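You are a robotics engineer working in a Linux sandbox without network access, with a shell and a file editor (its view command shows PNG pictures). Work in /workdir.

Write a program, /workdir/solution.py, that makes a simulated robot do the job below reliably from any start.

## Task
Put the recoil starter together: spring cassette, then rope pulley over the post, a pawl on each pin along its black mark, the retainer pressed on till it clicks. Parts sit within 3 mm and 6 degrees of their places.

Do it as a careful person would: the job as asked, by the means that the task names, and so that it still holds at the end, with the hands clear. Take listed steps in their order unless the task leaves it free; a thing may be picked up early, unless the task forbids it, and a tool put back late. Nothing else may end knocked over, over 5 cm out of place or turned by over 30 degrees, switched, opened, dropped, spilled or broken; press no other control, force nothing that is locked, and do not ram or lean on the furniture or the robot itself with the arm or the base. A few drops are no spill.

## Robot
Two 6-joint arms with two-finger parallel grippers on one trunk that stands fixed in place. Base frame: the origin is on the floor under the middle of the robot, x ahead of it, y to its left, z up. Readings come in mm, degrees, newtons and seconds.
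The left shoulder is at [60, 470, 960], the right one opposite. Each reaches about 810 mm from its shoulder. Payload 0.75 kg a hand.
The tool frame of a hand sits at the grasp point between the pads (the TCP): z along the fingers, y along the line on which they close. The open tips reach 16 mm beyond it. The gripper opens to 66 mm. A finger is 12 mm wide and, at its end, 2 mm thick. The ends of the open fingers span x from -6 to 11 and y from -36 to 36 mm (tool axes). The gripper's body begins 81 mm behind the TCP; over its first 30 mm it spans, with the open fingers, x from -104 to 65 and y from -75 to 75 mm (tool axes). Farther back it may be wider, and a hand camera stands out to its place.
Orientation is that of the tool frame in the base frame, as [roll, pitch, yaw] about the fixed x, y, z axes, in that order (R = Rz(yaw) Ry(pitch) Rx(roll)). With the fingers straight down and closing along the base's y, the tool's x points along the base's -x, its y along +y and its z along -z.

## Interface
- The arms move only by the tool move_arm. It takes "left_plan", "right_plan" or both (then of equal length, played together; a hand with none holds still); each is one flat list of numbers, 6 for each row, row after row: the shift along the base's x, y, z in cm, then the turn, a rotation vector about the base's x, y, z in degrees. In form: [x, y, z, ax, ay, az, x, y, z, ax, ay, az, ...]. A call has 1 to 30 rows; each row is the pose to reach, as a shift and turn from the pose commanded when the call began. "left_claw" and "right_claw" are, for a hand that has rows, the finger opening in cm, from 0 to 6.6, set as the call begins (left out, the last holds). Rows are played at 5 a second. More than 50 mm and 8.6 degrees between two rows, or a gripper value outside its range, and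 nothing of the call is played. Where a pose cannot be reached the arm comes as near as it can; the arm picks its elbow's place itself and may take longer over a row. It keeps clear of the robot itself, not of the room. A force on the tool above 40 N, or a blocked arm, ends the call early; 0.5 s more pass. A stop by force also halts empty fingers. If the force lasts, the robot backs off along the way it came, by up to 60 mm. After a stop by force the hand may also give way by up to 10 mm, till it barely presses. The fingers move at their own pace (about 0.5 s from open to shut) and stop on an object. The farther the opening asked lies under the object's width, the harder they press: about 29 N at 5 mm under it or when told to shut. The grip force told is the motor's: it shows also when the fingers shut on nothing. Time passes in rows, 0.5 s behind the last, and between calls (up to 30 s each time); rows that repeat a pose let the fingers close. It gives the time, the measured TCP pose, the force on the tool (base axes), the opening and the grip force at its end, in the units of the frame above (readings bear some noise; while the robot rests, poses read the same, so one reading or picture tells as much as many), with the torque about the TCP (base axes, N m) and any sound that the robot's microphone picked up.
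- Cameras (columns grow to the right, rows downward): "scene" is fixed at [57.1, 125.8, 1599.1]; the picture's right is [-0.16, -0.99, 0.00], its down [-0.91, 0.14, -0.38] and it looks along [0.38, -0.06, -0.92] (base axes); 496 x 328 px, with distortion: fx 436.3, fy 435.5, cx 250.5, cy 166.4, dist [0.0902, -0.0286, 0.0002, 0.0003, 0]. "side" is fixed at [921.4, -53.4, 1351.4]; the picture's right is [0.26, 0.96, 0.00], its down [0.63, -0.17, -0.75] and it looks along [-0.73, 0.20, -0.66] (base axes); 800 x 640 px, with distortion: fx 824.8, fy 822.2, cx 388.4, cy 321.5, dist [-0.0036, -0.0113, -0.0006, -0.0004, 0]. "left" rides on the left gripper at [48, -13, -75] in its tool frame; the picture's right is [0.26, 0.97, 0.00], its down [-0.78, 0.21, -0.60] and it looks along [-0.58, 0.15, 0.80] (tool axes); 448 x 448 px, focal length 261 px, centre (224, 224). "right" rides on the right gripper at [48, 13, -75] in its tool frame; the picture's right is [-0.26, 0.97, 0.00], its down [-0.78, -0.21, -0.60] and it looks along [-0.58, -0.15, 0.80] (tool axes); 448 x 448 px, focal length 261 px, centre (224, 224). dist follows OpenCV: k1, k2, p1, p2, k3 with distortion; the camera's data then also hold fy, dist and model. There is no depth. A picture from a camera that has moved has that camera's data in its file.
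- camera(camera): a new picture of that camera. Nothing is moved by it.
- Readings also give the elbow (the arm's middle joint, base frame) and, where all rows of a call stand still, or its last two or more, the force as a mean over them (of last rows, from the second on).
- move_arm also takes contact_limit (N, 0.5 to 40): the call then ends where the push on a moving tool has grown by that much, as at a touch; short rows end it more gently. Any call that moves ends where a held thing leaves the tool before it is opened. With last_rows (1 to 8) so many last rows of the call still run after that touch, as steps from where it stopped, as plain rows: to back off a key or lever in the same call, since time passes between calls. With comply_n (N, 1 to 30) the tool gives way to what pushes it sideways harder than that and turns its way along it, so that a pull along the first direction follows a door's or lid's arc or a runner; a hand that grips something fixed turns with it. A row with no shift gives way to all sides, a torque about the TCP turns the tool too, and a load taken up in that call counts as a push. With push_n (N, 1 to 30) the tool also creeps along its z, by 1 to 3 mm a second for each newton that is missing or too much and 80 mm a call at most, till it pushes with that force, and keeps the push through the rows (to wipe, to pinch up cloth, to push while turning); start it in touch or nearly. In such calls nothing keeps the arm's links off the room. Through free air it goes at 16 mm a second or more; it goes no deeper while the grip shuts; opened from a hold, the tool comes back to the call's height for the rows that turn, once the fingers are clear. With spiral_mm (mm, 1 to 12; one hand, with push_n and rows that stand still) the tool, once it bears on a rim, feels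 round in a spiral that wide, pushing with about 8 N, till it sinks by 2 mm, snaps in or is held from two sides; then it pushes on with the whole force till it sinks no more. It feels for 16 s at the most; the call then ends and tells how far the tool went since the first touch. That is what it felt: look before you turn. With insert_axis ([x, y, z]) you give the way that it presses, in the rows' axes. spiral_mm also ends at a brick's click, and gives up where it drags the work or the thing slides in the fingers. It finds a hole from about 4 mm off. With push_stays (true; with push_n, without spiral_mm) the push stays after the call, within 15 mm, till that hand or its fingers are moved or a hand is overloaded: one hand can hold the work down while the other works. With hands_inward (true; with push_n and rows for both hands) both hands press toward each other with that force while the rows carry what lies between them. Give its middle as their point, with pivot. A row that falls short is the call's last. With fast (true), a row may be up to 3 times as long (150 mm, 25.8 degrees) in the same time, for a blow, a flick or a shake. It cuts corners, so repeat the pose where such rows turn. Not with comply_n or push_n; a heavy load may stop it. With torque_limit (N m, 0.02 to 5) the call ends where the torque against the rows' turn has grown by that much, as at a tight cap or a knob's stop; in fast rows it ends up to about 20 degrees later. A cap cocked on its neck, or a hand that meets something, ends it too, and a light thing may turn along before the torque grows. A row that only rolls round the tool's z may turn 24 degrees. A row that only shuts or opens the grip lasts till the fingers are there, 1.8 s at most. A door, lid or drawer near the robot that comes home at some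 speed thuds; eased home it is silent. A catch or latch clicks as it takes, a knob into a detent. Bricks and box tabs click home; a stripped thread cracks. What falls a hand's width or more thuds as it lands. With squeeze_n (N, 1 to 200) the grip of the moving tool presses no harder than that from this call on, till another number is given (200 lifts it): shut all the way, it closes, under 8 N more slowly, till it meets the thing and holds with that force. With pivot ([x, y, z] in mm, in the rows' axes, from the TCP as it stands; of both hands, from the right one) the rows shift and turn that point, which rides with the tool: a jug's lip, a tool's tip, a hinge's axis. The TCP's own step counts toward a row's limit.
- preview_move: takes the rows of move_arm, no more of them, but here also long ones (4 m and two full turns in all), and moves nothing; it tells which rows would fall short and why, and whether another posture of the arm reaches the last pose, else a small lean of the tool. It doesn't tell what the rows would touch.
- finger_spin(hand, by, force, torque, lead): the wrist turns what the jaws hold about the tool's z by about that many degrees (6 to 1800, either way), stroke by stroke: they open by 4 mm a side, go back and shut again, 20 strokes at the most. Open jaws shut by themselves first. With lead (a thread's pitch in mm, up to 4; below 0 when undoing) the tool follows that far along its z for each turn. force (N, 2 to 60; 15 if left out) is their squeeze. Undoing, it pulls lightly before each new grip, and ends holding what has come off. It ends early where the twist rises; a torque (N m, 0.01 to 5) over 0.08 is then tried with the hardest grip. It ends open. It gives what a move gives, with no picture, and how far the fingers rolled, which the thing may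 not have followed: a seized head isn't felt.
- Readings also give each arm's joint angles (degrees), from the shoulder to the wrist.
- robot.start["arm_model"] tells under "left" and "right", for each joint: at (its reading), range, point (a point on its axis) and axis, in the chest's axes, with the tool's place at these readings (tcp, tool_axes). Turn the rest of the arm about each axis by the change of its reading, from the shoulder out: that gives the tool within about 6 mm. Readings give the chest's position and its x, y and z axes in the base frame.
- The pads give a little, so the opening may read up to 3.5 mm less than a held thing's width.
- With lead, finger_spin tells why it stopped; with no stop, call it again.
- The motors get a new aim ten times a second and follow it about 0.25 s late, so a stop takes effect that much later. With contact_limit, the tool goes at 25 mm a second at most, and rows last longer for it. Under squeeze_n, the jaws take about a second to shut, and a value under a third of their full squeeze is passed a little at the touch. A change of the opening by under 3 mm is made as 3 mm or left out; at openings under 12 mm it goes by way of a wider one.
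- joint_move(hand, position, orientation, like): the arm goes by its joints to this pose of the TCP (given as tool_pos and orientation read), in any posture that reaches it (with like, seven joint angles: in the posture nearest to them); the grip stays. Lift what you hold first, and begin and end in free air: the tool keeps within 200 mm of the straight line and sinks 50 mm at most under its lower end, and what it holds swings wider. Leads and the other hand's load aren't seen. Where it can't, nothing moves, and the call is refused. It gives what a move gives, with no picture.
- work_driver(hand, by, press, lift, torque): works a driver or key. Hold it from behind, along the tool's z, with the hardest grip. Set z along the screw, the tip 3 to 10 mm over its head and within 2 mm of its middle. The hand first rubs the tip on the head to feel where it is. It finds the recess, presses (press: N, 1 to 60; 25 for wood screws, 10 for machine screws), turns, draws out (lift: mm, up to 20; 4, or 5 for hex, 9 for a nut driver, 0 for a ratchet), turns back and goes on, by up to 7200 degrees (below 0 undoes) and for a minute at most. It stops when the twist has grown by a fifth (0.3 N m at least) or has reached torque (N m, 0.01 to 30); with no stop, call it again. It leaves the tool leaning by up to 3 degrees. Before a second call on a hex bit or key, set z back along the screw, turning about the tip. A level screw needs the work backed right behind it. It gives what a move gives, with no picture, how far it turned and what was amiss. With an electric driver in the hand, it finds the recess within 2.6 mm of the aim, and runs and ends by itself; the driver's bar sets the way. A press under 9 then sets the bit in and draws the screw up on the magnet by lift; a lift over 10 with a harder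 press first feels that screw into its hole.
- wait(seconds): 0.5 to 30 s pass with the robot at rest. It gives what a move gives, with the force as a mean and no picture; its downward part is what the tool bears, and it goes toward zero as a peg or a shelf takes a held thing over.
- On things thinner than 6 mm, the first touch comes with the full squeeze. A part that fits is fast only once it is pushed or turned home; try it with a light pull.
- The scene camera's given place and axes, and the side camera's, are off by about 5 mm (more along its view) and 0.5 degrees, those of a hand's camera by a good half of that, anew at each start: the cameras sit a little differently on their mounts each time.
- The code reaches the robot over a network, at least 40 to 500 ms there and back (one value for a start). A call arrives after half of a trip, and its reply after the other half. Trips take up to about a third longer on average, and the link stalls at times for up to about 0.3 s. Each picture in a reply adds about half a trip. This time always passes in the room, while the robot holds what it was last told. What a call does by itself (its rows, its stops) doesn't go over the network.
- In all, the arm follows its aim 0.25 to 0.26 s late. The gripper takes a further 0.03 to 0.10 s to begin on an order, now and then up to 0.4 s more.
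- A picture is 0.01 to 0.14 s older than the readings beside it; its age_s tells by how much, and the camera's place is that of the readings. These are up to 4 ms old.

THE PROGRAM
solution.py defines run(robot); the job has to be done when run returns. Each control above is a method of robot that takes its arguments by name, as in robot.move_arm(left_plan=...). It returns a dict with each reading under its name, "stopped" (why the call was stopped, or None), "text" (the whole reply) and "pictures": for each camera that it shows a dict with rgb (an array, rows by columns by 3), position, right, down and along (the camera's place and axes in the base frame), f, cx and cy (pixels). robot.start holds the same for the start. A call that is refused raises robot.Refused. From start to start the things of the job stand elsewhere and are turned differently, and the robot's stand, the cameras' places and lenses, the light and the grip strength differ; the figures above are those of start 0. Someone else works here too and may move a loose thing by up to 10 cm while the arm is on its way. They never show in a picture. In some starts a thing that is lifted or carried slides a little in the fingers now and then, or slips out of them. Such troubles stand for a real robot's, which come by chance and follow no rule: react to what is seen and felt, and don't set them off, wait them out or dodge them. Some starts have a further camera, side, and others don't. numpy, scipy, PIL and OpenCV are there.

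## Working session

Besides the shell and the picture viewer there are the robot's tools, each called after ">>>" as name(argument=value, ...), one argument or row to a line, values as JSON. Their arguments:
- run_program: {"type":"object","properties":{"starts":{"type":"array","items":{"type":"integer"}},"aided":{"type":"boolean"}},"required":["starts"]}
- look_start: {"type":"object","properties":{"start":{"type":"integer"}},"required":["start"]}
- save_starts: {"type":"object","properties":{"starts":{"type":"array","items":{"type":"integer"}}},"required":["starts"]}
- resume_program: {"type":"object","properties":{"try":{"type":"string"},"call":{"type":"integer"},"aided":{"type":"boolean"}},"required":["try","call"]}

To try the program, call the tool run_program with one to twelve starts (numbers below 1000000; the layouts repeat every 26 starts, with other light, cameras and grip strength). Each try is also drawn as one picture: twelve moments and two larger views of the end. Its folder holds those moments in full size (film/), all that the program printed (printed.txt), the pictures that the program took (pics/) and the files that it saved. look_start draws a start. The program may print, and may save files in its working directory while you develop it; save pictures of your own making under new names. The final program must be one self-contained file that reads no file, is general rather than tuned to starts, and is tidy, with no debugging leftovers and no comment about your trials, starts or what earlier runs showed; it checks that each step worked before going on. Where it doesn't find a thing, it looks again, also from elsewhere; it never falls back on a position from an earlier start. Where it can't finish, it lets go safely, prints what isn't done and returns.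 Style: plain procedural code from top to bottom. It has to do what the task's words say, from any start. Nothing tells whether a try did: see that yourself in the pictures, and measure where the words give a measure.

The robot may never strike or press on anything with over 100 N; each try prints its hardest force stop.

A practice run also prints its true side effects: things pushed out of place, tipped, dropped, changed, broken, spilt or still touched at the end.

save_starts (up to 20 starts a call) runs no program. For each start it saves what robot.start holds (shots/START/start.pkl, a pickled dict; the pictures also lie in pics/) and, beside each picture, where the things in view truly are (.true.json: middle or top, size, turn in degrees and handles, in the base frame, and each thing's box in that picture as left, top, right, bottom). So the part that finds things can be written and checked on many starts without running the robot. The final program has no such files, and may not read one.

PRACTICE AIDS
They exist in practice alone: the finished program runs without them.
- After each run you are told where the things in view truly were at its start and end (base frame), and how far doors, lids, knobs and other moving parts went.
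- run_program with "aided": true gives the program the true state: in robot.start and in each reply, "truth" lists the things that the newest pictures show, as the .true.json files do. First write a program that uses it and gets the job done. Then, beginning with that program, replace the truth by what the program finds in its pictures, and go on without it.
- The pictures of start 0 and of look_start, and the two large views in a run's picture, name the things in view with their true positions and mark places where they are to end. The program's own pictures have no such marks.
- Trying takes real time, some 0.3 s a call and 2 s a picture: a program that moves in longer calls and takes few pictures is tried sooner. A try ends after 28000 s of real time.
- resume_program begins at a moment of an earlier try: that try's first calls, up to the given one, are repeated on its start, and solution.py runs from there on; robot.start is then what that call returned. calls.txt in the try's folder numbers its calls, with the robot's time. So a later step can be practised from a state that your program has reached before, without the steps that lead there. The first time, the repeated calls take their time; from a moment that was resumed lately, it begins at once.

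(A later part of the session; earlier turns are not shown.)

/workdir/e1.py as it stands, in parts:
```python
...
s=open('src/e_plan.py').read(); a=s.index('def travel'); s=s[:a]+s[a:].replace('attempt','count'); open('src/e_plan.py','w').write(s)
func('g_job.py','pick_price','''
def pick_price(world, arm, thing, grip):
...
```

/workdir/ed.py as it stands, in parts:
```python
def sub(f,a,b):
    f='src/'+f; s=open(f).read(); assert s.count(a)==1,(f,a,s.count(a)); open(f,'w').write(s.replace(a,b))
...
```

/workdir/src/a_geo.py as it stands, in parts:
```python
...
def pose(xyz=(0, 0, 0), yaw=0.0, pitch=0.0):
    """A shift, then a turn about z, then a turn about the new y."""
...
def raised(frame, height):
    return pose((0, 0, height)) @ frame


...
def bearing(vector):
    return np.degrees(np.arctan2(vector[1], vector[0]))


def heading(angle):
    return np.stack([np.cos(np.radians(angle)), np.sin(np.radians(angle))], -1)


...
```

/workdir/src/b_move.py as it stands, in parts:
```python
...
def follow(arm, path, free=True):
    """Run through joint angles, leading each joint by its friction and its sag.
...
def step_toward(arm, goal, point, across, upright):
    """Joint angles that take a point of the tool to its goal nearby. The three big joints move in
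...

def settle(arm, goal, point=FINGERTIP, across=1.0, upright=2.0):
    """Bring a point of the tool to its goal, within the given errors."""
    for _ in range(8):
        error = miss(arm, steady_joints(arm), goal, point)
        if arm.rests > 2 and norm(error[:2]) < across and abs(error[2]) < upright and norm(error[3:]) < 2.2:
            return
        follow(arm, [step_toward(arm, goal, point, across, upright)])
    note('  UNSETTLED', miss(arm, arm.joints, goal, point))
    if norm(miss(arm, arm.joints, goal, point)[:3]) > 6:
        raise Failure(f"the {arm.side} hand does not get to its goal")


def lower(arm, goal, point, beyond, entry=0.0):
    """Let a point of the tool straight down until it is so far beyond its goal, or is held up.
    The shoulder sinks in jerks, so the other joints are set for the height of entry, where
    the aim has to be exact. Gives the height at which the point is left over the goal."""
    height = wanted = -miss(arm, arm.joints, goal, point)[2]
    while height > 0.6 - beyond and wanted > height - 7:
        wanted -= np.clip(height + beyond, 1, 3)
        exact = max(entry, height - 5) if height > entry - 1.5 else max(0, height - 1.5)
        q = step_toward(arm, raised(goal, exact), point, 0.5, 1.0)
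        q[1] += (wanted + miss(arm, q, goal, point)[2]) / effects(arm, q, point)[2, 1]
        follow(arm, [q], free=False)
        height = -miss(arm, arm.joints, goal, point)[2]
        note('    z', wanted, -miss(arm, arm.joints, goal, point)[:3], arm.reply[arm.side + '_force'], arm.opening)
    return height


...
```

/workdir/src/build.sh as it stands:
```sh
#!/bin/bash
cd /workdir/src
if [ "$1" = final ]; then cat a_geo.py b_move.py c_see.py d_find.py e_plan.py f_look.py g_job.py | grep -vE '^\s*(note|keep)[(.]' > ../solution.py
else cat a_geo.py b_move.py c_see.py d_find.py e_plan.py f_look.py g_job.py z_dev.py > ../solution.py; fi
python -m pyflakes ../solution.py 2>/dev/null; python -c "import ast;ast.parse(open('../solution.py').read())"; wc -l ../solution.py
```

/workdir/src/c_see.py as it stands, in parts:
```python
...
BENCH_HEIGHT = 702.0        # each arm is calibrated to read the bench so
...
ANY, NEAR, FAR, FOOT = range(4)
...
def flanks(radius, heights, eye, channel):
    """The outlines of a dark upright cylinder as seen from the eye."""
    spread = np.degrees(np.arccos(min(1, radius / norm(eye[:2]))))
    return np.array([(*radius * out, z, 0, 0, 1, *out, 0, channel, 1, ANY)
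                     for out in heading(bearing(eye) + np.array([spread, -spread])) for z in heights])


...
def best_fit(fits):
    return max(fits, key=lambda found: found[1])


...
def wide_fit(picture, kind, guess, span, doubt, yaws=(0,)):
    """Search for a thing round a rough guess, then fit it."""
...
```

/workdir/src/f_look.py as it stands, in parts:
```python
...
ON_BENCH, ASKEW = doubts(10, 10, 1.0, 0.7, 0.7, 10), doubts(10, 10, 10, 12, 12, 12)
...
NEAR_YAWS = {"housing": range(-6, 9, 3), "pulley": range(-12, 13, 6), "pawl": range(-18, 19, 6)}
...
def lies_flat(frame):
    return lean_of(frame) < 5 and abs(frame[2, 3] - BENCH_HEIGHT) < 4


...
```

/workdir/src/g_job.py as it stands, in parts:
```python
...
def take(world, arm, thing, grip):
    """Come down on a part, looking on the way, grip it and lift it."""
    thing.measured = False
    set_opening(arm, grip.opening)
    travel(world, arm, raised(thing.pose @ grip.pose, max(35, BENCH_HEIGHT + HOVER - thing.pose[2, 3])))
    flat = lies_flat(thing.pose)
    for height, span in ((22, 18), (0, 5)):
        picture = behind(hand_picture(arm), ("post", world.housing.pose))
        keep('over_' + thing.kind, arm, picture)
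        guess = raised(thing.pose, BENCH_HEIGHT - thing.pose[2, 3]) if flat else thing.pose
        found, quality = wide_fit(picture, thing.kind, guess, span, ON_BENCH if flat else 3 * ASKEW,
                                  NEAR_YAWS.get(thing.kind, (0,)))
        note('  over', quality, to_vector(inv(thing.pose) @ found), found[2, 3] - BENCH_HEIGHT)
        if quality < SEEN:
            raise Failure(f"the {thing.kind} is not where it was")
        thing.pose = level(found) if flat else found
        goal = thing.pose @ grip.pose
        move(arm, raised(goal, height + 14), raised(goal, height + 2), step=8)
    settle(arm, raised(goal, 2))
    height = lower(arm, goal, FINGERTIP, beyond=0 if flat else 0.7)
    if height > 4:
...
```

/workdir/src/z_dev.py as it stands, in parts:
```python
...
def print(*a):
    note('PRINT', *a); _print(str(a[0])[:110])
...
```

View /workdir/pics/m.png

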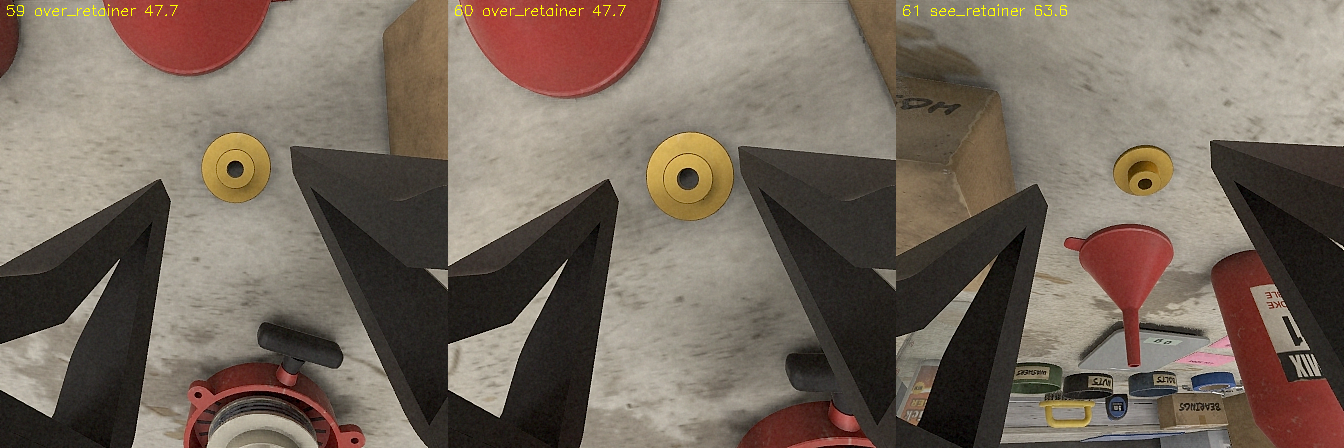

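```bash
cd /workdir && cp -r src src_bak8 && cat > _e.py <<'E'
from ed import *
sub('c_see.py','''    """The outlines of a dark upright cylinder as seen from the eye."""
    spread = np.degrees(np.arccos(min(1, radius / norm(eye[:2]))))
    return np.array([(*radius * out, z, 0, 0, 1, *out, 0, channel, 1, ANY)
                     for out in heading(bearing(eye) + np.array([spread, -spread])) for z in heights])
''','''    """The outlines of a dark upright cylinder as seen from the eye; from straight above there are none."""
    spread = np.degrees(np.arccos(min(1, radius / norm(eye[:2]))))
    return np.array([(*radius * out, z, 0, 0, 1, *out, 0, channel, 1, ANY) for z in heights if spread > 45
                     for out in heading(bearing(eye) + np.array([spread, -spread]))]).reshape(-1, 12)
''')
sub('g_job.py','''        guess = raised(thing.pose, BENCH_HEIGHT - thing.pose[2, 3]) if flat else thing.pose
        found, quality = wide_fit(picture, thing.kind, guess, span, ON_BENCH if flat else 3 * ASKEW,
                                  NEAR_YAWS.get(thing.kind, (0,)))
''','''        guesses = [thing.pose] + [raised(thing.pose, BENCH_HEIGHT - thing.pose[2, 3])] * flat
        found, quality = best_fit([wide_fit(picture, thing.kind, guess, span, ON_BENCH if flat else 3 * ASKEW,
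                                            NEAR_YAWS.get(thing.kind, (0,))) for guess in guesses])
''')
E
cat ed.py; grep -hE '^  over ' runs/0[45]*/notes.txt | wc -l; python - <<'E'
import re,glob
for f in sorted(glob.glob('/workdir/runs/0[45]*_start*/notes.txt')):
    for l in open(f):
        if l.startswith('INSTALL'): kind=l.split()[1]
        m=re.match(r'  over (\S+) \[(.*)\] (\S+)',l)
        if m and kind in('retainer','cassette') and abs(float(m[2].split()[5]))>2: print(f[14:26],kind,l,end='')
E
```

```text
def sub(f,a,b):
    f='src/'+f; s=open(f).read(); assert s.count(a)==1,(f,a,s.count(a)); open(f,'w').write(s.replace(a,b))
def func(f,name,new):
    import re
    f='src/'+f; s=open(f).read()
    m=re.search(r'^def '+name+r'\(.*?(?=^\S|\Z)',s[:],re.S|re.M)
    a=m.start(); rest=s[a+4:]
    n=re.search(r'\n\n\n|\n*\Z',rest)
    b=a+4+n.start()
    s=s[:a]+new.strip('\n')+s[b:] if new.strip() else s[:a]+s[b+3:]
    open(f,'w').write(s)
1004
056_start179 retainer   over 0.89 [-0.68  0.91  0.23 -0.09 -0.76  5.03] -0.07
056_start188 retainer   over 0.88 [  1.    -0.18  -2.19  -0.08   0.08 -19.97] -1.9
```

```bash
cd /workdir && cat > _e.py <<'E'
from ed import *
sub('f_look.py','abs(frame[2, 3] - BENCH_HEIGHT) < 4\n','abs(frame[2, 3] - BENCH_HEIGHT) < 6.5\n')
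sub('b_move.py','''def settle(arm, goal''','''def bears_down(arm):
    """Whether the hand presses down harder than the joints' friction can feign."""
    return arm.reply[arm.side + "_force"][2] > 20


def settle(arm, goal''')
sub('b_move.py','''            return
        follow(arm, [step_toward(arm, goal, point, across, upright)])
''','''            return
        if bears_down(arm):
            break
        follow(arm, [step_toward(arm, goal, point, across, upright)])
''')
sub('b_move.py','while height > 0.6 - beyond and wanted > height - 7:','while height > 0.6 - beyond and wanted > height - 7 and not bears_down(arm):')
E
python _e.py && src/build.sh && cat src/d_find.py | head -120
```

```text
1928 ../solution.py
# ------------------------------------------------------------------ finding things

CELL = 2.0
GRID = np.stack(np.meshgrid(np.arange(160, 820, CELL), np.arange(-440, 560, CELL), indexing="ij"), -1)


def within(spot, radius):
    return norm(GRID - spot, axis=2) < radius


def plan_view(picture, height):
    """What lies at a height over the bench, as seen from above: its lightness, its redness and
    its blueness, each against the usual value, and the share of it that the picture shows."""
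    points = np.dstack([GRID, np.full(GRID.shape[:2], BENCH_HEIGHT + height)])
    pixels = project(picture, np.eye(4), points).astype(np.float32)
    sight = points - picture.camera[:3, 3]
    shown = cv2.remap(1 - picture.hidden, pixels, None, cv2.INTER_NEAREST) > 0
    shown &= (sight @ picture.camera[:3, 2] > 40) & (-sight[..., 2] > 0.35 * norm(sight, axis=2))
    blur = 0.9 * picture.focal[0] / (picture.camera[2, 3] - BENCH_HEIGHT)
    colours = np.log(cv2.GaussianBlur(picture.rgb.astype(np.float32), (0, 0), blur) + 4)
    red, green, blue = cv2.split(cv2.remap(colours, pixels, None, cv2.INTER_LINEAR))
    layers = [(red + green + blue) / 3, red - green, blue - green]
    if shown.any():
        layers = [layer - np.median(layer[shown]) for layer in layers]
    return [layer * shown for layer in layers] + [shown.astype(np.float32)]


def stencil(radius):
    steps = CELL * np.arange(-(radius // CELL), radius // CELL + 1)
    return np.stack(np.meshgrid(steps, steps, indexing="ij"), -1)


def ring_mean(layer, inner, outer):
    distance = norm(stencil(outer), axis=2)
    kernel = (distance >= inner) & (distance <= outer)
    return cv2.filter2D(layer, -1, kernel / kernel.sum())


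def ramp(layer, low, high):
    return np.clip((layer - low) / (high - low), 0, 1)


def stands_out(layer, inner, outer, gap):
    """By how much a ring or disc exceeds its surroundings, even their higher parts."""
    around = [ring_mean(value, outer + gap, outer + gap + 8) for value in (layer, layer ** 2)]
    return ring_mean(layer, inner, outer) - around[0] - 0.7 * np.sqrt(np.maximum(around[1] - around[0] ** 2, 0))


def red_paint(view):
    return ramp(view[1] + view[2].clip(max=0), 0.1, 0.35)


def black_paint(view):
    return ramp(-view[0], 0.1, 0.5) * (1 - red_paint(view))


def likeness(picture, kind, rise=0):
    """How much each spot on the bench, or so far over it, looks like a kind of thing; about 1 for a clear one."""
    light, red, blue, shown = view = plan_view(picture, rise + {"housing": 14, "pulley": 23}.get(kind, 7))
    if kind == "housing":
        paint = red_paint(view) + 0.3 * (1 - shown)
        return (ring_mean(paint, 47, 58) - ring_mean(paint, 70, 82)) / 0.75
    if kind == "retainer":
        return stands_out(ramp(-blue - red.clip(min=0), 0, 0.4), 8, 18, 8) / 0.7
    if kind == "pawl":
        return stands_out(ramp(np.minimum(1.5 * red, -blue), 0, 0.5), 0, 6, 11) / 0.6
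    if kind == "cassette":
        steel = stands_out((blue - red).clip(-0.05, 0.2), 9, 24, 8) / 0.1
        return np.minimum(steel, 1) * (0.4 + 0.6 * ramp(ring_mean(light, 11, 20) - ring_mean(light, 0, 5), -0.05, 0.2))
    spots, light = stencil(26), light.clip(-1, 0.5)
    inside = norm(spots, axis=2) <= 26
    spread = np.sqrt(np.maximum(ring_mean(light ** 2, 0, 26) - ring_mean(light, 0, 26) ** 2, 0) + 0.02)
    best = 0
    for yaw in range(0, 180, 15):
        marks = [(0, 0, 7.6)] + [(*(pose(yaw=yaw) @ pin @ (x, 0, 0, 1))[:2], radius)
                                 for pin in PINS for x, _, radius, _, _ in BODY["pawl"]]
        white = np.min([norm(spots - (x, y), axis=2) > radius for x, y, radius in marks], 0)
        kernel = inside * (white - white[inside].mean()) / white[inside].std() / inside.sum()
        best = np.maximum(best, cv2.filter2D(light, -1, kernel))
    return best / spread / 0.7


def clutter_likeness(picture):
    """Evidence for and against the bottle, the funnel and a carton at each spot."""
    foot, middle, shoulder, cap = (plan_view(picture, height) for height in (6, 72, 135, 194))
    disc = (norm(stencil(30), axis=2) <= 30).astype(np.uint8)

    def solid(view):
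        return cv2.morphologyEx(red_paint(view), cv2.MORPH_CLOSE, disc)

    def brown(view):
        return ramp(view[1] - view[2], 0, 0.25) * (1 - red_paint(view))

    def vote(colour, view, radius):
        return ring_mean((2 * colour(view) - 1) * view[3], 0, radius)

    body = sum(vote(solid, view, 34) for view in (foot, middle, shoulder))
    return {"bottle": (body + vote(black_paint, cap, 16)) / 4,
            "funnel": vote(red_paint, foot, 44) - 2 * ring_mean(solid(foot), 52, 62),
            "carton": (vote(brown, foot, 52) + vote(brown, middle, 52)) / 2}


def handle_yaw(picture, spot):
    """The housing's yaw, from the black starter handle at its side."""
    view = plan_view(picture, 18)
    black = black_paint(view) * ramp(-view[0], 0.3, 1)
    outward = norm(GRID - spot, axis=2)
    near = (outward > 66) & (outward < 90)
    ways = (GRID - spot)[near] / outward[near, None]
    return max(range(0, 360, 5), key=lambda yaw: black[near][ways @ heading(yaw + 90) > 0.93].sum())


def peaks(scores, spacing, least, count=4):
    """The best spots of a map, in their order, as pairs of score and place."""
    scores, found = scores.copy(), []
    while len(found) < count and scores.max() > least:
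        spot = GRID.reshape(-1, 2)[scores.argmax()]
        found.append((scores.max(), spot))
        scores[within(spot, spacing)] = 0
    return found
```

>>> run_program(
  starts=[185],
)

```text
start 185: the program ran to its end; ended at 484 s after 273 calls; force stops 0; side effects: none; picture: runs/058_start185/film.png
truly, at the start (base frame, mm): starter housing middle [398.0, -92.0, 729.0], turned -175.0 degrees; spring cassette middle [462.0, 54.0, 707.0], turned -126.0 degrees; rope pulley middle [258.0, 35.0, 718.0], turned -117.0 degrees; starter pawl middle [407.0, 137.0, 706.0], turned 22.0 degrees; starter pawl middle [377.0, 78.0, 706.0], turned -24.0 degrees; retainer middle [434.0, -233.0, 709.0], turned 90.0 degrees; fuel bottle cap middle [600.0, 150.0, 886.0], turned -90.0 degrees; fuel bottle middle [600.0, 150.0, 797.0], turned -90.0 degrees; hose clips carton middle [565.0, -155.0, 737.0], turned -76.0 degrees; funnel middle [620.0, 10.0, 752.0], turned -90.0 degrees
truly, at the end (base frame, mm): starter housing middle [398.0, -93.0, 729.0], turned -175.0 degrees; spring cassette middle [397.0, -83.0, 711.0], turned -134.0 degrees; rope pulley middle [397.0, -82.0, 732.0], turned -66.0 degrees; starter pawl middle [383.0, -70.0, 743.0], turned 125.0 degrees; starter pawl middle [409.0, -93.0, 743.0], turned -54.0 degrees; retainer middle [397.0, -82.0, 756.0], turned 112.0 degrees
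truly, parts that move: parts scale tare button slides from 0 (shut) to 2 (open) mm: -0 at the start, -0 to -0 on the way, -0 at the end
The starter is assembled.
```

>>> run_program(
  starts=[191,192,193,194,195,196,197,198,199,200,202,203],
)

```text
start 191: the program ran to its end; ended at 463 s after 261 calls; force stops 0; side effects: none; picture: runs/059_start191/film.png
truly, at the start (base frame, mm): starter housing middle [485.0, 149.0, 729.0], turned -47.0 degrees; spring cassette middle [454.0, 307.0, 707.0], turned -83.0 degrees; rope pulley middle [351.0, 224.0, 718.0], turned -19.0 degrees; starter pawl middle [370.0, 95.0, 706.0], turned -168.0 degrees; starter pawl middle [563.0, -19.0, 706.0], turned -112.0 degrees; retainer middle [336.0, 358.0, 709.0], turned 96.0 degrees; fuel bottle cap middle [495.0, 424.0, 886.0], turned -45.0 degrees; fuel bottle middle [495.0, 424.0, 797.0], turned -45.0 degrees; funnel middle [608.0, 339.0, 752.0], turned -45.0 degrees; parts scale tare button middle [664.0, 530.0, 721.0], slid to -0.0 (shut 0.0, open 2.0); hose clips carton middle [686.0, 184.0, 737.0], turned -31.0 degrees; index card middle [495.0, 707.0, 703.0], turned -39.0 degrees; parts scale middle [686.0, 629.0, 711.0], turned -45.0 degrees; measuring jug middle [849.0, 396.0, 774.0], turned 55.0 degrees
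truly, at the end (base frame, mm): starter housing middle [485.0, 150.0, 729.0], turned -48.0 degrees; spring cassette middle [478.0, 143.0, 711.0], turned -57.0 degrees; rope pulley middle [477.0, 144.0, 732.0], turned 60.0 degrees; starter pawl middle [476.0, 127.0, 743.0], turned -110.0 degrees; starter pawl middle [479.0, 162.0, 743.0], turned 70.0 degrees; retainer middle [477.0, 143.0, 756.0], turned 92.0 degrees; fuel bottle cap middle [495.0, 424.0, 886.0], turned -45.0 degrees; fuel bottle middle [495.0, 424.0, 797.0], turned -45.0 degrees; index card middle [495.0, 707.0, 703.0], turned -39.0 degrees
truly, parts that move: parts scale tare button slides from 0 (shut) to 2 (open) mm: -0 at the start, -0 to -0 on the way, -0 at the end
The starter is assembled.

start 192: the program ran to its end; ended at 666 s after 325 calls; force stops 0; side effects: none; picture: runs/059_start192/film.png
truly, at the start (base frame, mm): starter housing middle [298.0, -79.0, 729.0], turned -142.0 degrees; spring cassette middle [437.0, 88.0, 707.0], turned 24.0 degrees; rope pulley middle [299.0, 122.0, 718.0], turned -94.0 degrees; starter pawl middle [525.0, 122.0, 706.0], turned 49.0 degrees; starter pawl middle [443.0, 17.0, 706.0], turned 31.0 degrees; retainer middle [441.0, -186.0, 709.0], turned 103.0 degrees; fuel bottle cap middle [600.0, 150.0, 886.0], turned -90.0 degrees; hose clips carton middle [565.0, -155.0, 737.0], turned -76.0 degrees; fuel bottle middle [600.0, 150.0, 797.0], turned -90.0 degrees; funnel middle [620.0, 10.0, 752.0], turned -90.0 degrees
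truly, at the end (base frame, mm): starter housing middle [299.0, -80.0, 729.0], turned -143.0 degrees; spring cassette middle [293.0, -72.0, 711.0], turned -23.0 degrees; rope pulley middle [292.0, -71.0, 732.0], turned -51.0 degrees; starter pawl middle [276.0, -64.0, 743.0], turned 140.0 degrees; starter pawl middle [308.0, -79.0, 743.0], turned -42.0 degrees; retainer middle [293.0, -72.0, 756.0], turned 126.0 degrees
truly, parts that move: parts scale tare button slides from 0 (shut) to 2 (open) mm: -0 at the start, -0 to -0 on the way, -0 at the end
Trouble: the left arm was stopped: stopped in row 9 (left hand): the held thing left the tool; the commanded p
Trouble: the pawl is not where it was.
Trouble: the pawl is not where it was.
The starter is assembled.

start 193: the program ran to its end; ended at 460 s after 302 calls; force stops 0; side effects: none; picture: runs/059_start193/film.png
truly, at the start (base frame, mm): starter housing middle [331.0, 30.0, 729.0], turned 48.0 degrees; spring cassette middle [342.0, 250.0, 707.0], turned -158.0 degrees; rope pulley middle [395.0, 157.0, 718.0], turned 46.0 degrees; starter pawl middle [454.0, -43.0, 706.0], turned 164.0 degrees; starter pawl middle [411.0, -99.0, 706.0], turned -21.0 degrees; retainer middle [507.0, 65.0, 709.0], turned 29.0 degrees; fuel bottle cap middle [389.0, 389.0, 886.0], turned -45.0 degrees; fuel bottle middle [389.0, 389.0, 797.0], turned -45.0 degrees; funnel middle [502.0, 304.0, 752.0], turned -45.0 degrees; hose clips carton middle [580.0, 148.0, 737.0], turned -31.0 degrees
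truly, at the end (base frame, mm): starter housing middle [329.0, 31.0, 729.0], turned 48.0 degrees; spring cassette middle [337.0, 24.0, 711.0], turned -165.0 degrees; rope pulley middle [337.0, 25.0, 732.0], turned 27.0 degrees; starter pawl middle [326.0, 11.0, 743.0], turned -140.0 degrees; starter pawl middle [347.0, 38.0, 743.0], turned 41.0 degrees; retainer middle [337.0, 24.0, 756.0], turned -164.0 degrees; fuel bottle cap middle [389.0, 389.0, 886.0], turned -45.0 degrees; fuel bottle middle [389.0, 389.0, 797.0], turned -45.0 degrees; index card middle [389.0, 672.0, 703.0], turned -39.0 degrees; parts scale tare button middle [558.0, 494.0, 721.0], slid to -0.0 (shut 0.0, open 2.0); parts scale middle [580.0, 594.0, 711.0], turned -45.0 degrees
truly, parts that move: parts scale tare button slides from 0 (shut) to 2 (open) mm: -0 at the start, -0 to -0 on the way, -0 at the end
The starter is assembled.

start 194: the program ran to its end; ended at 693 s after 410 calls; force stops 0; side effects: none; picture: runs/059_start194/film.png
truly, at the start (base frame, mm): starter housing middle [499.0, -124.0, 729.0], turned 38.0 degrees; spring cassette middle [435.0, 223.0, 707.0], turned 137.0 degrees; rope pulley middle [377.0, 97.0, 718.0], turned 124.0 degrees; starter pawl middle [553.0, 131.0, 706.0], turned 101.0 degrees; starter pawl middle [528.0, 76.0, 706.0], turned 129.0 degrees; retainer middle [572.0, -29.0, 709.0], turned 37.0 degrees; fuel bottle cap middle [530.0, 318.0, 886.0], turned -45.0 degrees; fuel bottle middle [530.0, 318.0, 797.0], turned -45.0 degrees; funnel middle [643.0, 233.0, 752.0], turned -45.0 degrees; hose clips carton middle [721.0, 78.0, 737.0], turned -31.0 degrees
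truly, at the end (base frame, mm): starter housing middle [501.0, -123.0, 729.0], turned 38.0 degrees; spring cassette middle [508.0, -130.0, 711.0], turned 97.0 degrees; rope pulley middle [507.0, -130.0, 732.0], turned 99.0 degrees; starter pawl middle [497.0, -115.0, 743.0], turned 109.0 degrees; starter pawl middle [517.0, -145.0, 743.0], turned -69.0 degrees; retainer middle [508.0, -131.0, 756.0], turned 16.0 degrees; fuel bottle cap middle [530.0, 318.0, 886.0], turned -45.0 degrees; index card middle [530.0, 601.0, 703.0], turned -39.0 degrees; ink pad middle [452.0, 763.0, 710.0], turned -45.0 degrees; rubber stamp middle [325.0, 834.0, 741.0], turned -35.0 degrees; fuel bottle middle [530.0, 318.0, 797.0], turned -45.0 degrees
truly, parts that move: parts scale tare button slides from 0 (shut) to 2 (open) mm: -0 at the start, -0 to -0 on the way, -0 at the end
Trouble: the left arm was stopped: stopped in row 12 (left hand): the held thing left the tool; the commanded 
The starter is assembled.

start 195: the program ran to its end; ended at 408 s after 255 calls; force stops 0; side effects: none; picture: runs/059_start195/film.png
truly, at the start (base frame, mm): starter housing middle [455.0, 186.0, 729.0], turned -45.0 degrees; spring cassette middle [433.0, 359.0, 707.0], turned 103.0 degrees; rope pulley middle [343.0, 277.0, 718.0], turned 123.0 degrees; starter pawl middle [547.0, 146.0, 706.0], turned 43.0 degrees; starter pawl middle [456.0, -58.0, 706.0], turned 129.0 degrees; retainer middle [452.0, 20.0, 709.0], turned -52.0 degrees; fuel bottle cap middle [460.0, 460.0, 886.0], turned -45.0 degrees; fuel bottle middle [460.0, 460.0, 797.0], turned -45.0 degrees; funnel middle [573.0, 375.0, 752.0], turned -45.0 degrees; hose clips carton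 middle [651.0, 219.0, 737.0], turned -31.0 degrees
truly, at the end (base frame, mm): starter housing middle [455.0, 185.0, 729.0], turned -46.0 degrees; spring cassette middle [448.0, 178.0, 711.0], turned 117.0 degrees; rope pulley middle [447.0, 178.0, 732.0], turned 62.0 degrees; starter pawl middle [447.0, 195.0, 743.0], turned 73.0 degrees; starter pawl middle [446.0, 160.0, 743.0], turned -106.0 degrees; retainer middle [447.0, 178.0, 756.0], turned -34.0 degrees; fuel bottle cap middle [460.0, 460.0, 886.0], turned -45.0 degrees; fuel bottle middle [460.0, 460.0, 797.0], turned -45.0 degrees; parts scale tare button middle [629.0, 565.0, 721.0], slid to -0.0 (shut 0.0, open 2.0); funnel middle [573.0, 375.0, 752.0], turned -45.0 degrees
truly, parts that move: parts scale tare button slides from 0 (shut) to 2 (open) mm: -0 at the start, -0 to -0 on the way, -0 at the end
The starter is assembled.

start 196: the program ran to its end; ended at 597 s after 372 calls; force stops 0; side effects: none; picture: runs/059_start196/film.png
truly, at the start (base frame, mm): starter housing middle [402.0, -50.0, 729.0], turned 32.0 degrees; spring cassette middle [437.0, 129.0, 707.0], turned -6.0 degrees; rope pulley middle [309.0, 160.0, 718.0], turned -51.0 degrees; starter pawl middle [559.0, -58.0, 706.0], turned 132.0 degrees; starter pawl middle [513.0, 53.0, 706.0], turned -77.0 degrees; retainer middle [466.0, -193.0, 709.0], turned 112.0 degrees; fuel bottle cap middle [460.0, 318.0, 886.0], turned -45.0 degrees; fuel bottle middle [460.0, 318.0, 797.0], turned -45.0 degrees; funnel middle [573.0, 233.0, 752.0], turned -45.0 degrees; hose clips carton middle [651.0, 78.0, 737.0], turned -31.0 degrees
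truly, at the end (base frame, mm): starter housing middle [403.0, -51.0, 729.0], turned 31.0 degrees; spring cassette middle [409.0, -61.0, 711.0], turned -18.0 degrees; rope pulley middle [409.0, -60.0, 732.0], turned 141.0 degrees; starter pawl middle [393.0, -56.0, 743.0], turned 154.0 degrees; starter pawl middle [426.0, -65.0, 743.0], turned -28.0 degrees; retainer middle [409.0, -60.0, 756.0], turned 117.0 degrees; fuel bottle cap middle [460.0, 318.0, 886.0], turned -45.0 degrees; index card middle [460.0, 601.0, 703.0], turned -39.0 degrees; fuel bottle middle [460.0, 318.0, 797.0], turned -45.0 degrees; ink pad middle [382.0, 763.0, 710.0], turned -45.0 degrees
truly, parts that move: parts scale tare button slides from 0 (shut) to 2 (open) mm: -0 at the start, -0 to -0 on the way, -0 at the end
Trouble: the pulley is not where it was.
Trouble: the left arm was stopped: stopped in row 6 (left hand): the held thing left the tool; the commanded p
Trouble: the retainer is not to be seen at its place.
The starter is assembled.

start 197: the program ran to its end; ended at 559 s after 321 calls; force stops 0; side effects: none; picture: runs/059_start197/film.png
truly, at the start (base frame, mm): starter housing middle [403.0, -40.0, 729.0], turned -90.0 degrees; spring cassette middle [468.0, 128.0, 707.0], turned -77.0 degrees; rope pulley middle [269.0, 71.0, 718.0], turned 91.0 degrees; starter pawl middle [409.0, -144.0, 706.0], turned -41.0 degrees; starter pawl middle [529.0, 47.0, 706.0], turned -173.0 degrees; retainer middle [261.0, -68.0, 709.0], turned 137.0 degrees; fuel bottle cap middle [600.0, 150.0, 886.0], turned -90.0 degrees; fuel bottle middle [600.0, 150.0, 797.0], turned -90.0 degrees; hose clips carton middle [565.0, -155.0, 737.0],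 turned -76.0 degrees; funnel middle [620.0, 10.0, 752.0], turned -90.0 degrees
truly, at the end (base frame, mm): starter housing middle [402.0, -39.0, 729.0], turned -91.0 degrees; spring cassette middle [392.0, -38.0, 711.0], turned 146.0 degrees; rope pulley middle [392.0, -38.0, 732.0], turned 105.0 degrees; starter pawl middle [403.0, -51.0, 743.0], turned -66.0 degrees; starter pawl middle [381.0, -25.0, 743.0], turned 118.0 degrees; retainer middle [392.0, -38.0, 756.0], turned 128.0 degrees
truly, parts that move: parts scale tare button slides from 0 (shut) to 2 (open) mm: -0 at the start, -0 to -0 on the way, -0 at the end
Trouble: the cassette is not where it was.
The starter is assembled.

start 198: the program ran to its end; ended at 388 s after 261 calls; force stops 0; side effects: none; picture: runs/059_start198/film.png
truly, at the start (base frame, mm): starter housing middle [444.0, 116.0, 729.0], turned -46.0 degrees; spring cassette middle [233.0, 141.0, 707.0], turned -94.0 degrees; rope pulley middle [380.0, -25.0, 718.0], turned -58.0 degrees; starter pawl middle [346.0, 245.0, 706.0], turned 161.0 degrees; starter pawl middle [500.0, 17.0, 706.0], turned 107.0 degrees; retainer middle [565.0, 62.0, 709.0], turned -123.0 degrees; fuel bottle cap middle [460.0, 389.0, 886.0], turned -45.0 degrees; fuel bottle middle [460.0, 389.0, 797.0], turned -45.0 degrees; funnel middle [573.0, 304.0, 752.0], turned -45.0 degrees; hose clips carton middle [651.0, 148.0, 737.0], turned -31.0 degrees; parts scale tare button middle [629.0, 494.0, 721.0], slid to -0.0 (shut 0.0, open 2.0)
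truly, at the end (base frame, mm): starter housing middle [445.0, 115.0, 729.0], turned -46.0 degrees; spring cassette middle [437.0, 108.0, 711.0], turned 161.0 degrees; rope pulley middle [437.0, 108.0, 732.0], turned 11.0 degrees; starter pawl middle [423.0, 98.0, 743.0], turned -157.0 degrees; starter pawl middle [451.0, 118.0, 743.0], turned 23.0 degrees; retainer middle [438.0, 108.0, 756.0], turned -127.0 degrees; fuel bottle cap middle [460.0, 389.0, 886.0], turned -45.0 degrees; fuel bottle middle [460.0, 389.0, 797.0], turned -45.0 degrees; index card middle [460.0, 672.0, 703.0], turned -39.0 degrees; ink pad middle [382.0, 834.0, 710.0], turned -45.0 degrees; parts scale tare button middle [629.0, 494.0, 721.0], slid to -0.0 (shut 0.0, open 2.0)
truly, parts that move: parts scale tare button slides from 0 (shut) to 2 (open) mm: -0 at the start, -0 to -0 on the way, -0 at the end
The starter is assembled.

start 199: the program ran to its end; ended at 631 s after 395 calls; force stops 0; side effects: none; picture: runs/059_start199/film.png
truly, at the start (base frame, mm): starter housing middle [499.0, 3.0, 729.0], turned -132.0 degrees; spring cassette middle [336.0, 215.0, 707.0], turned 85.0 degrees; rope pulley middle [389.0, 119.0, 718.0], turned -45.0 degrees; starter pawl middle [382.0, -100.0, 706.0], turned 41.0 degrees; starter pawl middle [501.0, -136.0, 706.0], turned -175.0 degrees; retainer middle [621.0, -62.0, 709.0], turned -146.0 degrees; fuel bottle cap middle [460.0, 318.0, 886.0], turned -45.0 degrees; fuel bottle middle [460.0, 318.0, 797.0], turned -45.0 degrees; funnel middle [573.0, 233.0, 752.0], turned -45.0 degrees; hose clips carton middle [651.0, 78.0, 737.0], turned -31.0 degrees
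truly, at the end (base frame, mm): starter housing middle [501.0, 0.0, 729.0], turned -130.0 degrees; spring cassette middle [493.0, 7.0, 711.0], turned -76.0 degrees; rope pulley middle [493.0, 7.0, 732.0], turned -147.0 degrees; starter pawl middle [503.0, 21.0, 743.0], turned 43.0 degrees; starter pawl middle [484.0, -8.0, 743.0], turned -136.0 degrees; retainer middle [492.0, 7.0, 756.0], turned 160.0 degrees; fuel bottle cap middle [460.0, 318.0, 886.0], turned -45.0 degrees; index card middle [460.0, 601.0, 703.0], turned -39.0 degrees; fuel bottle middle [460.0, 318.0, 797.0], turned -45.0 degrees
truly, parts that move: parts scale tare button slides from 0 (shut) to 2 (open) mm: -0 at the start, -0 to -0 on the way, -0 at the end
Trouble: the left arm was stopped: stopped in row 10 (left hand): the held thing left the tool; the commanded 
The starter is assembled.

start 200: the program ran to its end; ended at 528 s after 294 calls; force stops 0; side effects: none; picture: runs/059_start200/film.png
truly, at the start (base frame, mm): starter housing middle [490.0, 80.0, 729.0], turned -45.0 degrees; spring cassette middle [388.0, 253.0, 707.0], turned -135.0 degrees; rope pulley middle [331.0, 172.0, 718.0], turned -24.0 degrees; starter pawl middle [481.0, -142.0, 706.0], turned -95.0 degrees; starter pawl middle [267.0, 55.0, 706.0], turned -104.0 degrees; retainer middle [365.0, 16.0, 709.0], turned -17.0 degrees; fuel bottle cap middle [495.0, 354.0, 886.0], turned -45.0 degrees; fuel bottle middle [495.0, 354.0, 797.0], turned -45.0 degrees; funnel middle [608.0, 269.0, 752.0], turned -45.0 degrees; hose clips carton middle [686.0, 113.0, 737.0], turned -31.0 degrees
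truly, at the end (base frame, mm): starter housing middle [457.0, -4.0, 729.0], turned -47.0 degrees; spring cassette middle [449.0, -11.0, 711.0], turned -2.0 degrees; rope pulley middle [449.0, -11.0, 732.0], turned -66.0 degrees; starter pawl middle [462.0, -22.0, 743.0], turned -55.0 degrees; starter pawl middle [436.0, 1.0, 743.0], turned 125.0 degrees; retainer middle [450.0, -12.0, 756.0], turned -34.0 degrees; fuel bottle cap middle [495.0, 354.0, 886.0], turned -45.0 degrees; fuel bottle middle [495.0, 354.0, 797.0], turned -45.0 degrees; index card middle [495.0, 637.0, 703.0], turned -39.0 degrees; ink pad middle [417.0, 799.0, 710.0], turned -45.0 degrees
The starter is assembled.

start 202: the program ran to its end; ended at 658 s after 368 calls; force stops 0; side effects: none; picture: runs/059_start202/film.png
truly, at the start (base frame, mm): starter housing middle [444.0, 28.0, 729.0], turned 20.0 degrees; spring cassette middle [342.0, 284.0, 707.0], turned 145.0 degrees; rope pulley middle [285.0, 136.0, 718.0], turned 43.0 degrees; starter pawl middle [390.0, 213.0, 706.0], turned 150.0 degrees; starter pawl middle [266.0, 0.0, 706.0], turned -36.0 degrees; retainer middle [411.0, -137.0, 709.0], turned -145.0 degrees; fuel bottle cap middle [424.0, 354.0, 886.0], turned -45.0 degrees; fuel bottle middle [424.0, 354.0, 797.0], turned -45.0 degrees; funnel middle [537.0, 269.0, 752.0], turned -45.0 degrees; hose clips carton middle [615.0, 113.0, 737.0], turned -31.0 degrees
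truly, at the end (base frame, mm): starter housing middle [443.0, 34.0, 729.0], turned 22.0 degrees; spring cassette middle [447.0, 23.0, 711.0], turned 33.0 degrees; rope pulley middle [447.0, 23.0, 732.0], turned -164.0 degrees; starter pawl middle [434.0, 11.0, 743.0], turned -154.0 degrees; starter pawl middle [460.0, 34.0, 743.0], turned 27.0 degrees; retainer middle [447.0, 24.0, 756.0], turned -137.0 degrees; fuel bottle cap middle [424.0, 354.0, 886.0], turned -45.0 degrees; fuel bottle middle [424.0, 354.0, 797.0], turned -45.0 degrees
truly, parts that move: parts scale tare button slides from 0 (shut) to 2 (open) mm: -0 at the start, -0 to -0 on the way, -0 at the end
The starter is assembled.

start 203: the program ran to its end; ended at 1377 s after 567 calls; force stops 0; side effects: none; picture: runs/059_start203/film.png
truly, at the start (base frame, mm): starter housing middle [502.0, 143.0, 729.0], turned -44.0 degrees; spring cassette middle [339.0, 145.0, 707.0], turned 70.0 degrees; rope pulley middle [453.0, -25.0, 718.0], turned 61.0 degrees; starter pawl middle [556.0, 19.0, 706.0], turned 141.0 degrees; starter pawl middle [550.0, 58.0, 706.0], turned 119.0 degrees; retainer middle [404.0, 284.0, 709.0], turned 173.0 degrees; fuel bottle cap middle [495.0, 424.0, 886.0], turned -45.0 degrees; fuel bottle middle [495.0, 424.0, 797.0], turned -45.0 degrees
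truly, at the end (base frame, mm): starter housing middle [503.0, 141.0, 729.0], turned -43.0 degrees; rope pulley middle [495.0, 133.0, 732.0], turned 98.0 degrees; starter pawl middle [505.0, 119.0, 743.0], turned -68.0 degrees; starter pawl middle [486.0, 148.0, 743.0], turned 108.0 degrees; retainer middle [495.0, 134.0, 756.0], turned 172.0 degrees; fuel bottle cap middle [495.0, 424.0, 886.0], turned -45.0 degrees; fuel bottle middle [495.0, 424.0, 797.0], turned -45.0 degrees
truly, parts that move: parts scale tare button slides from 0 (shut) to 2 (open) mm: -0 at the start, -0 to -0 on the way, -0 at the end
Trouble: the left arm was stopped: stopped in row 23 (left hand): the held thing left the tool; the commanded 
Trouble: the right camera has not seen the housing well enough.
Trouble: the right camera has not seen the housing well enough.
Trouble: the right arm was stopped: stopped in row 8 (right hand): the held thing left the tool; the commanded
The starter is assembled.
```

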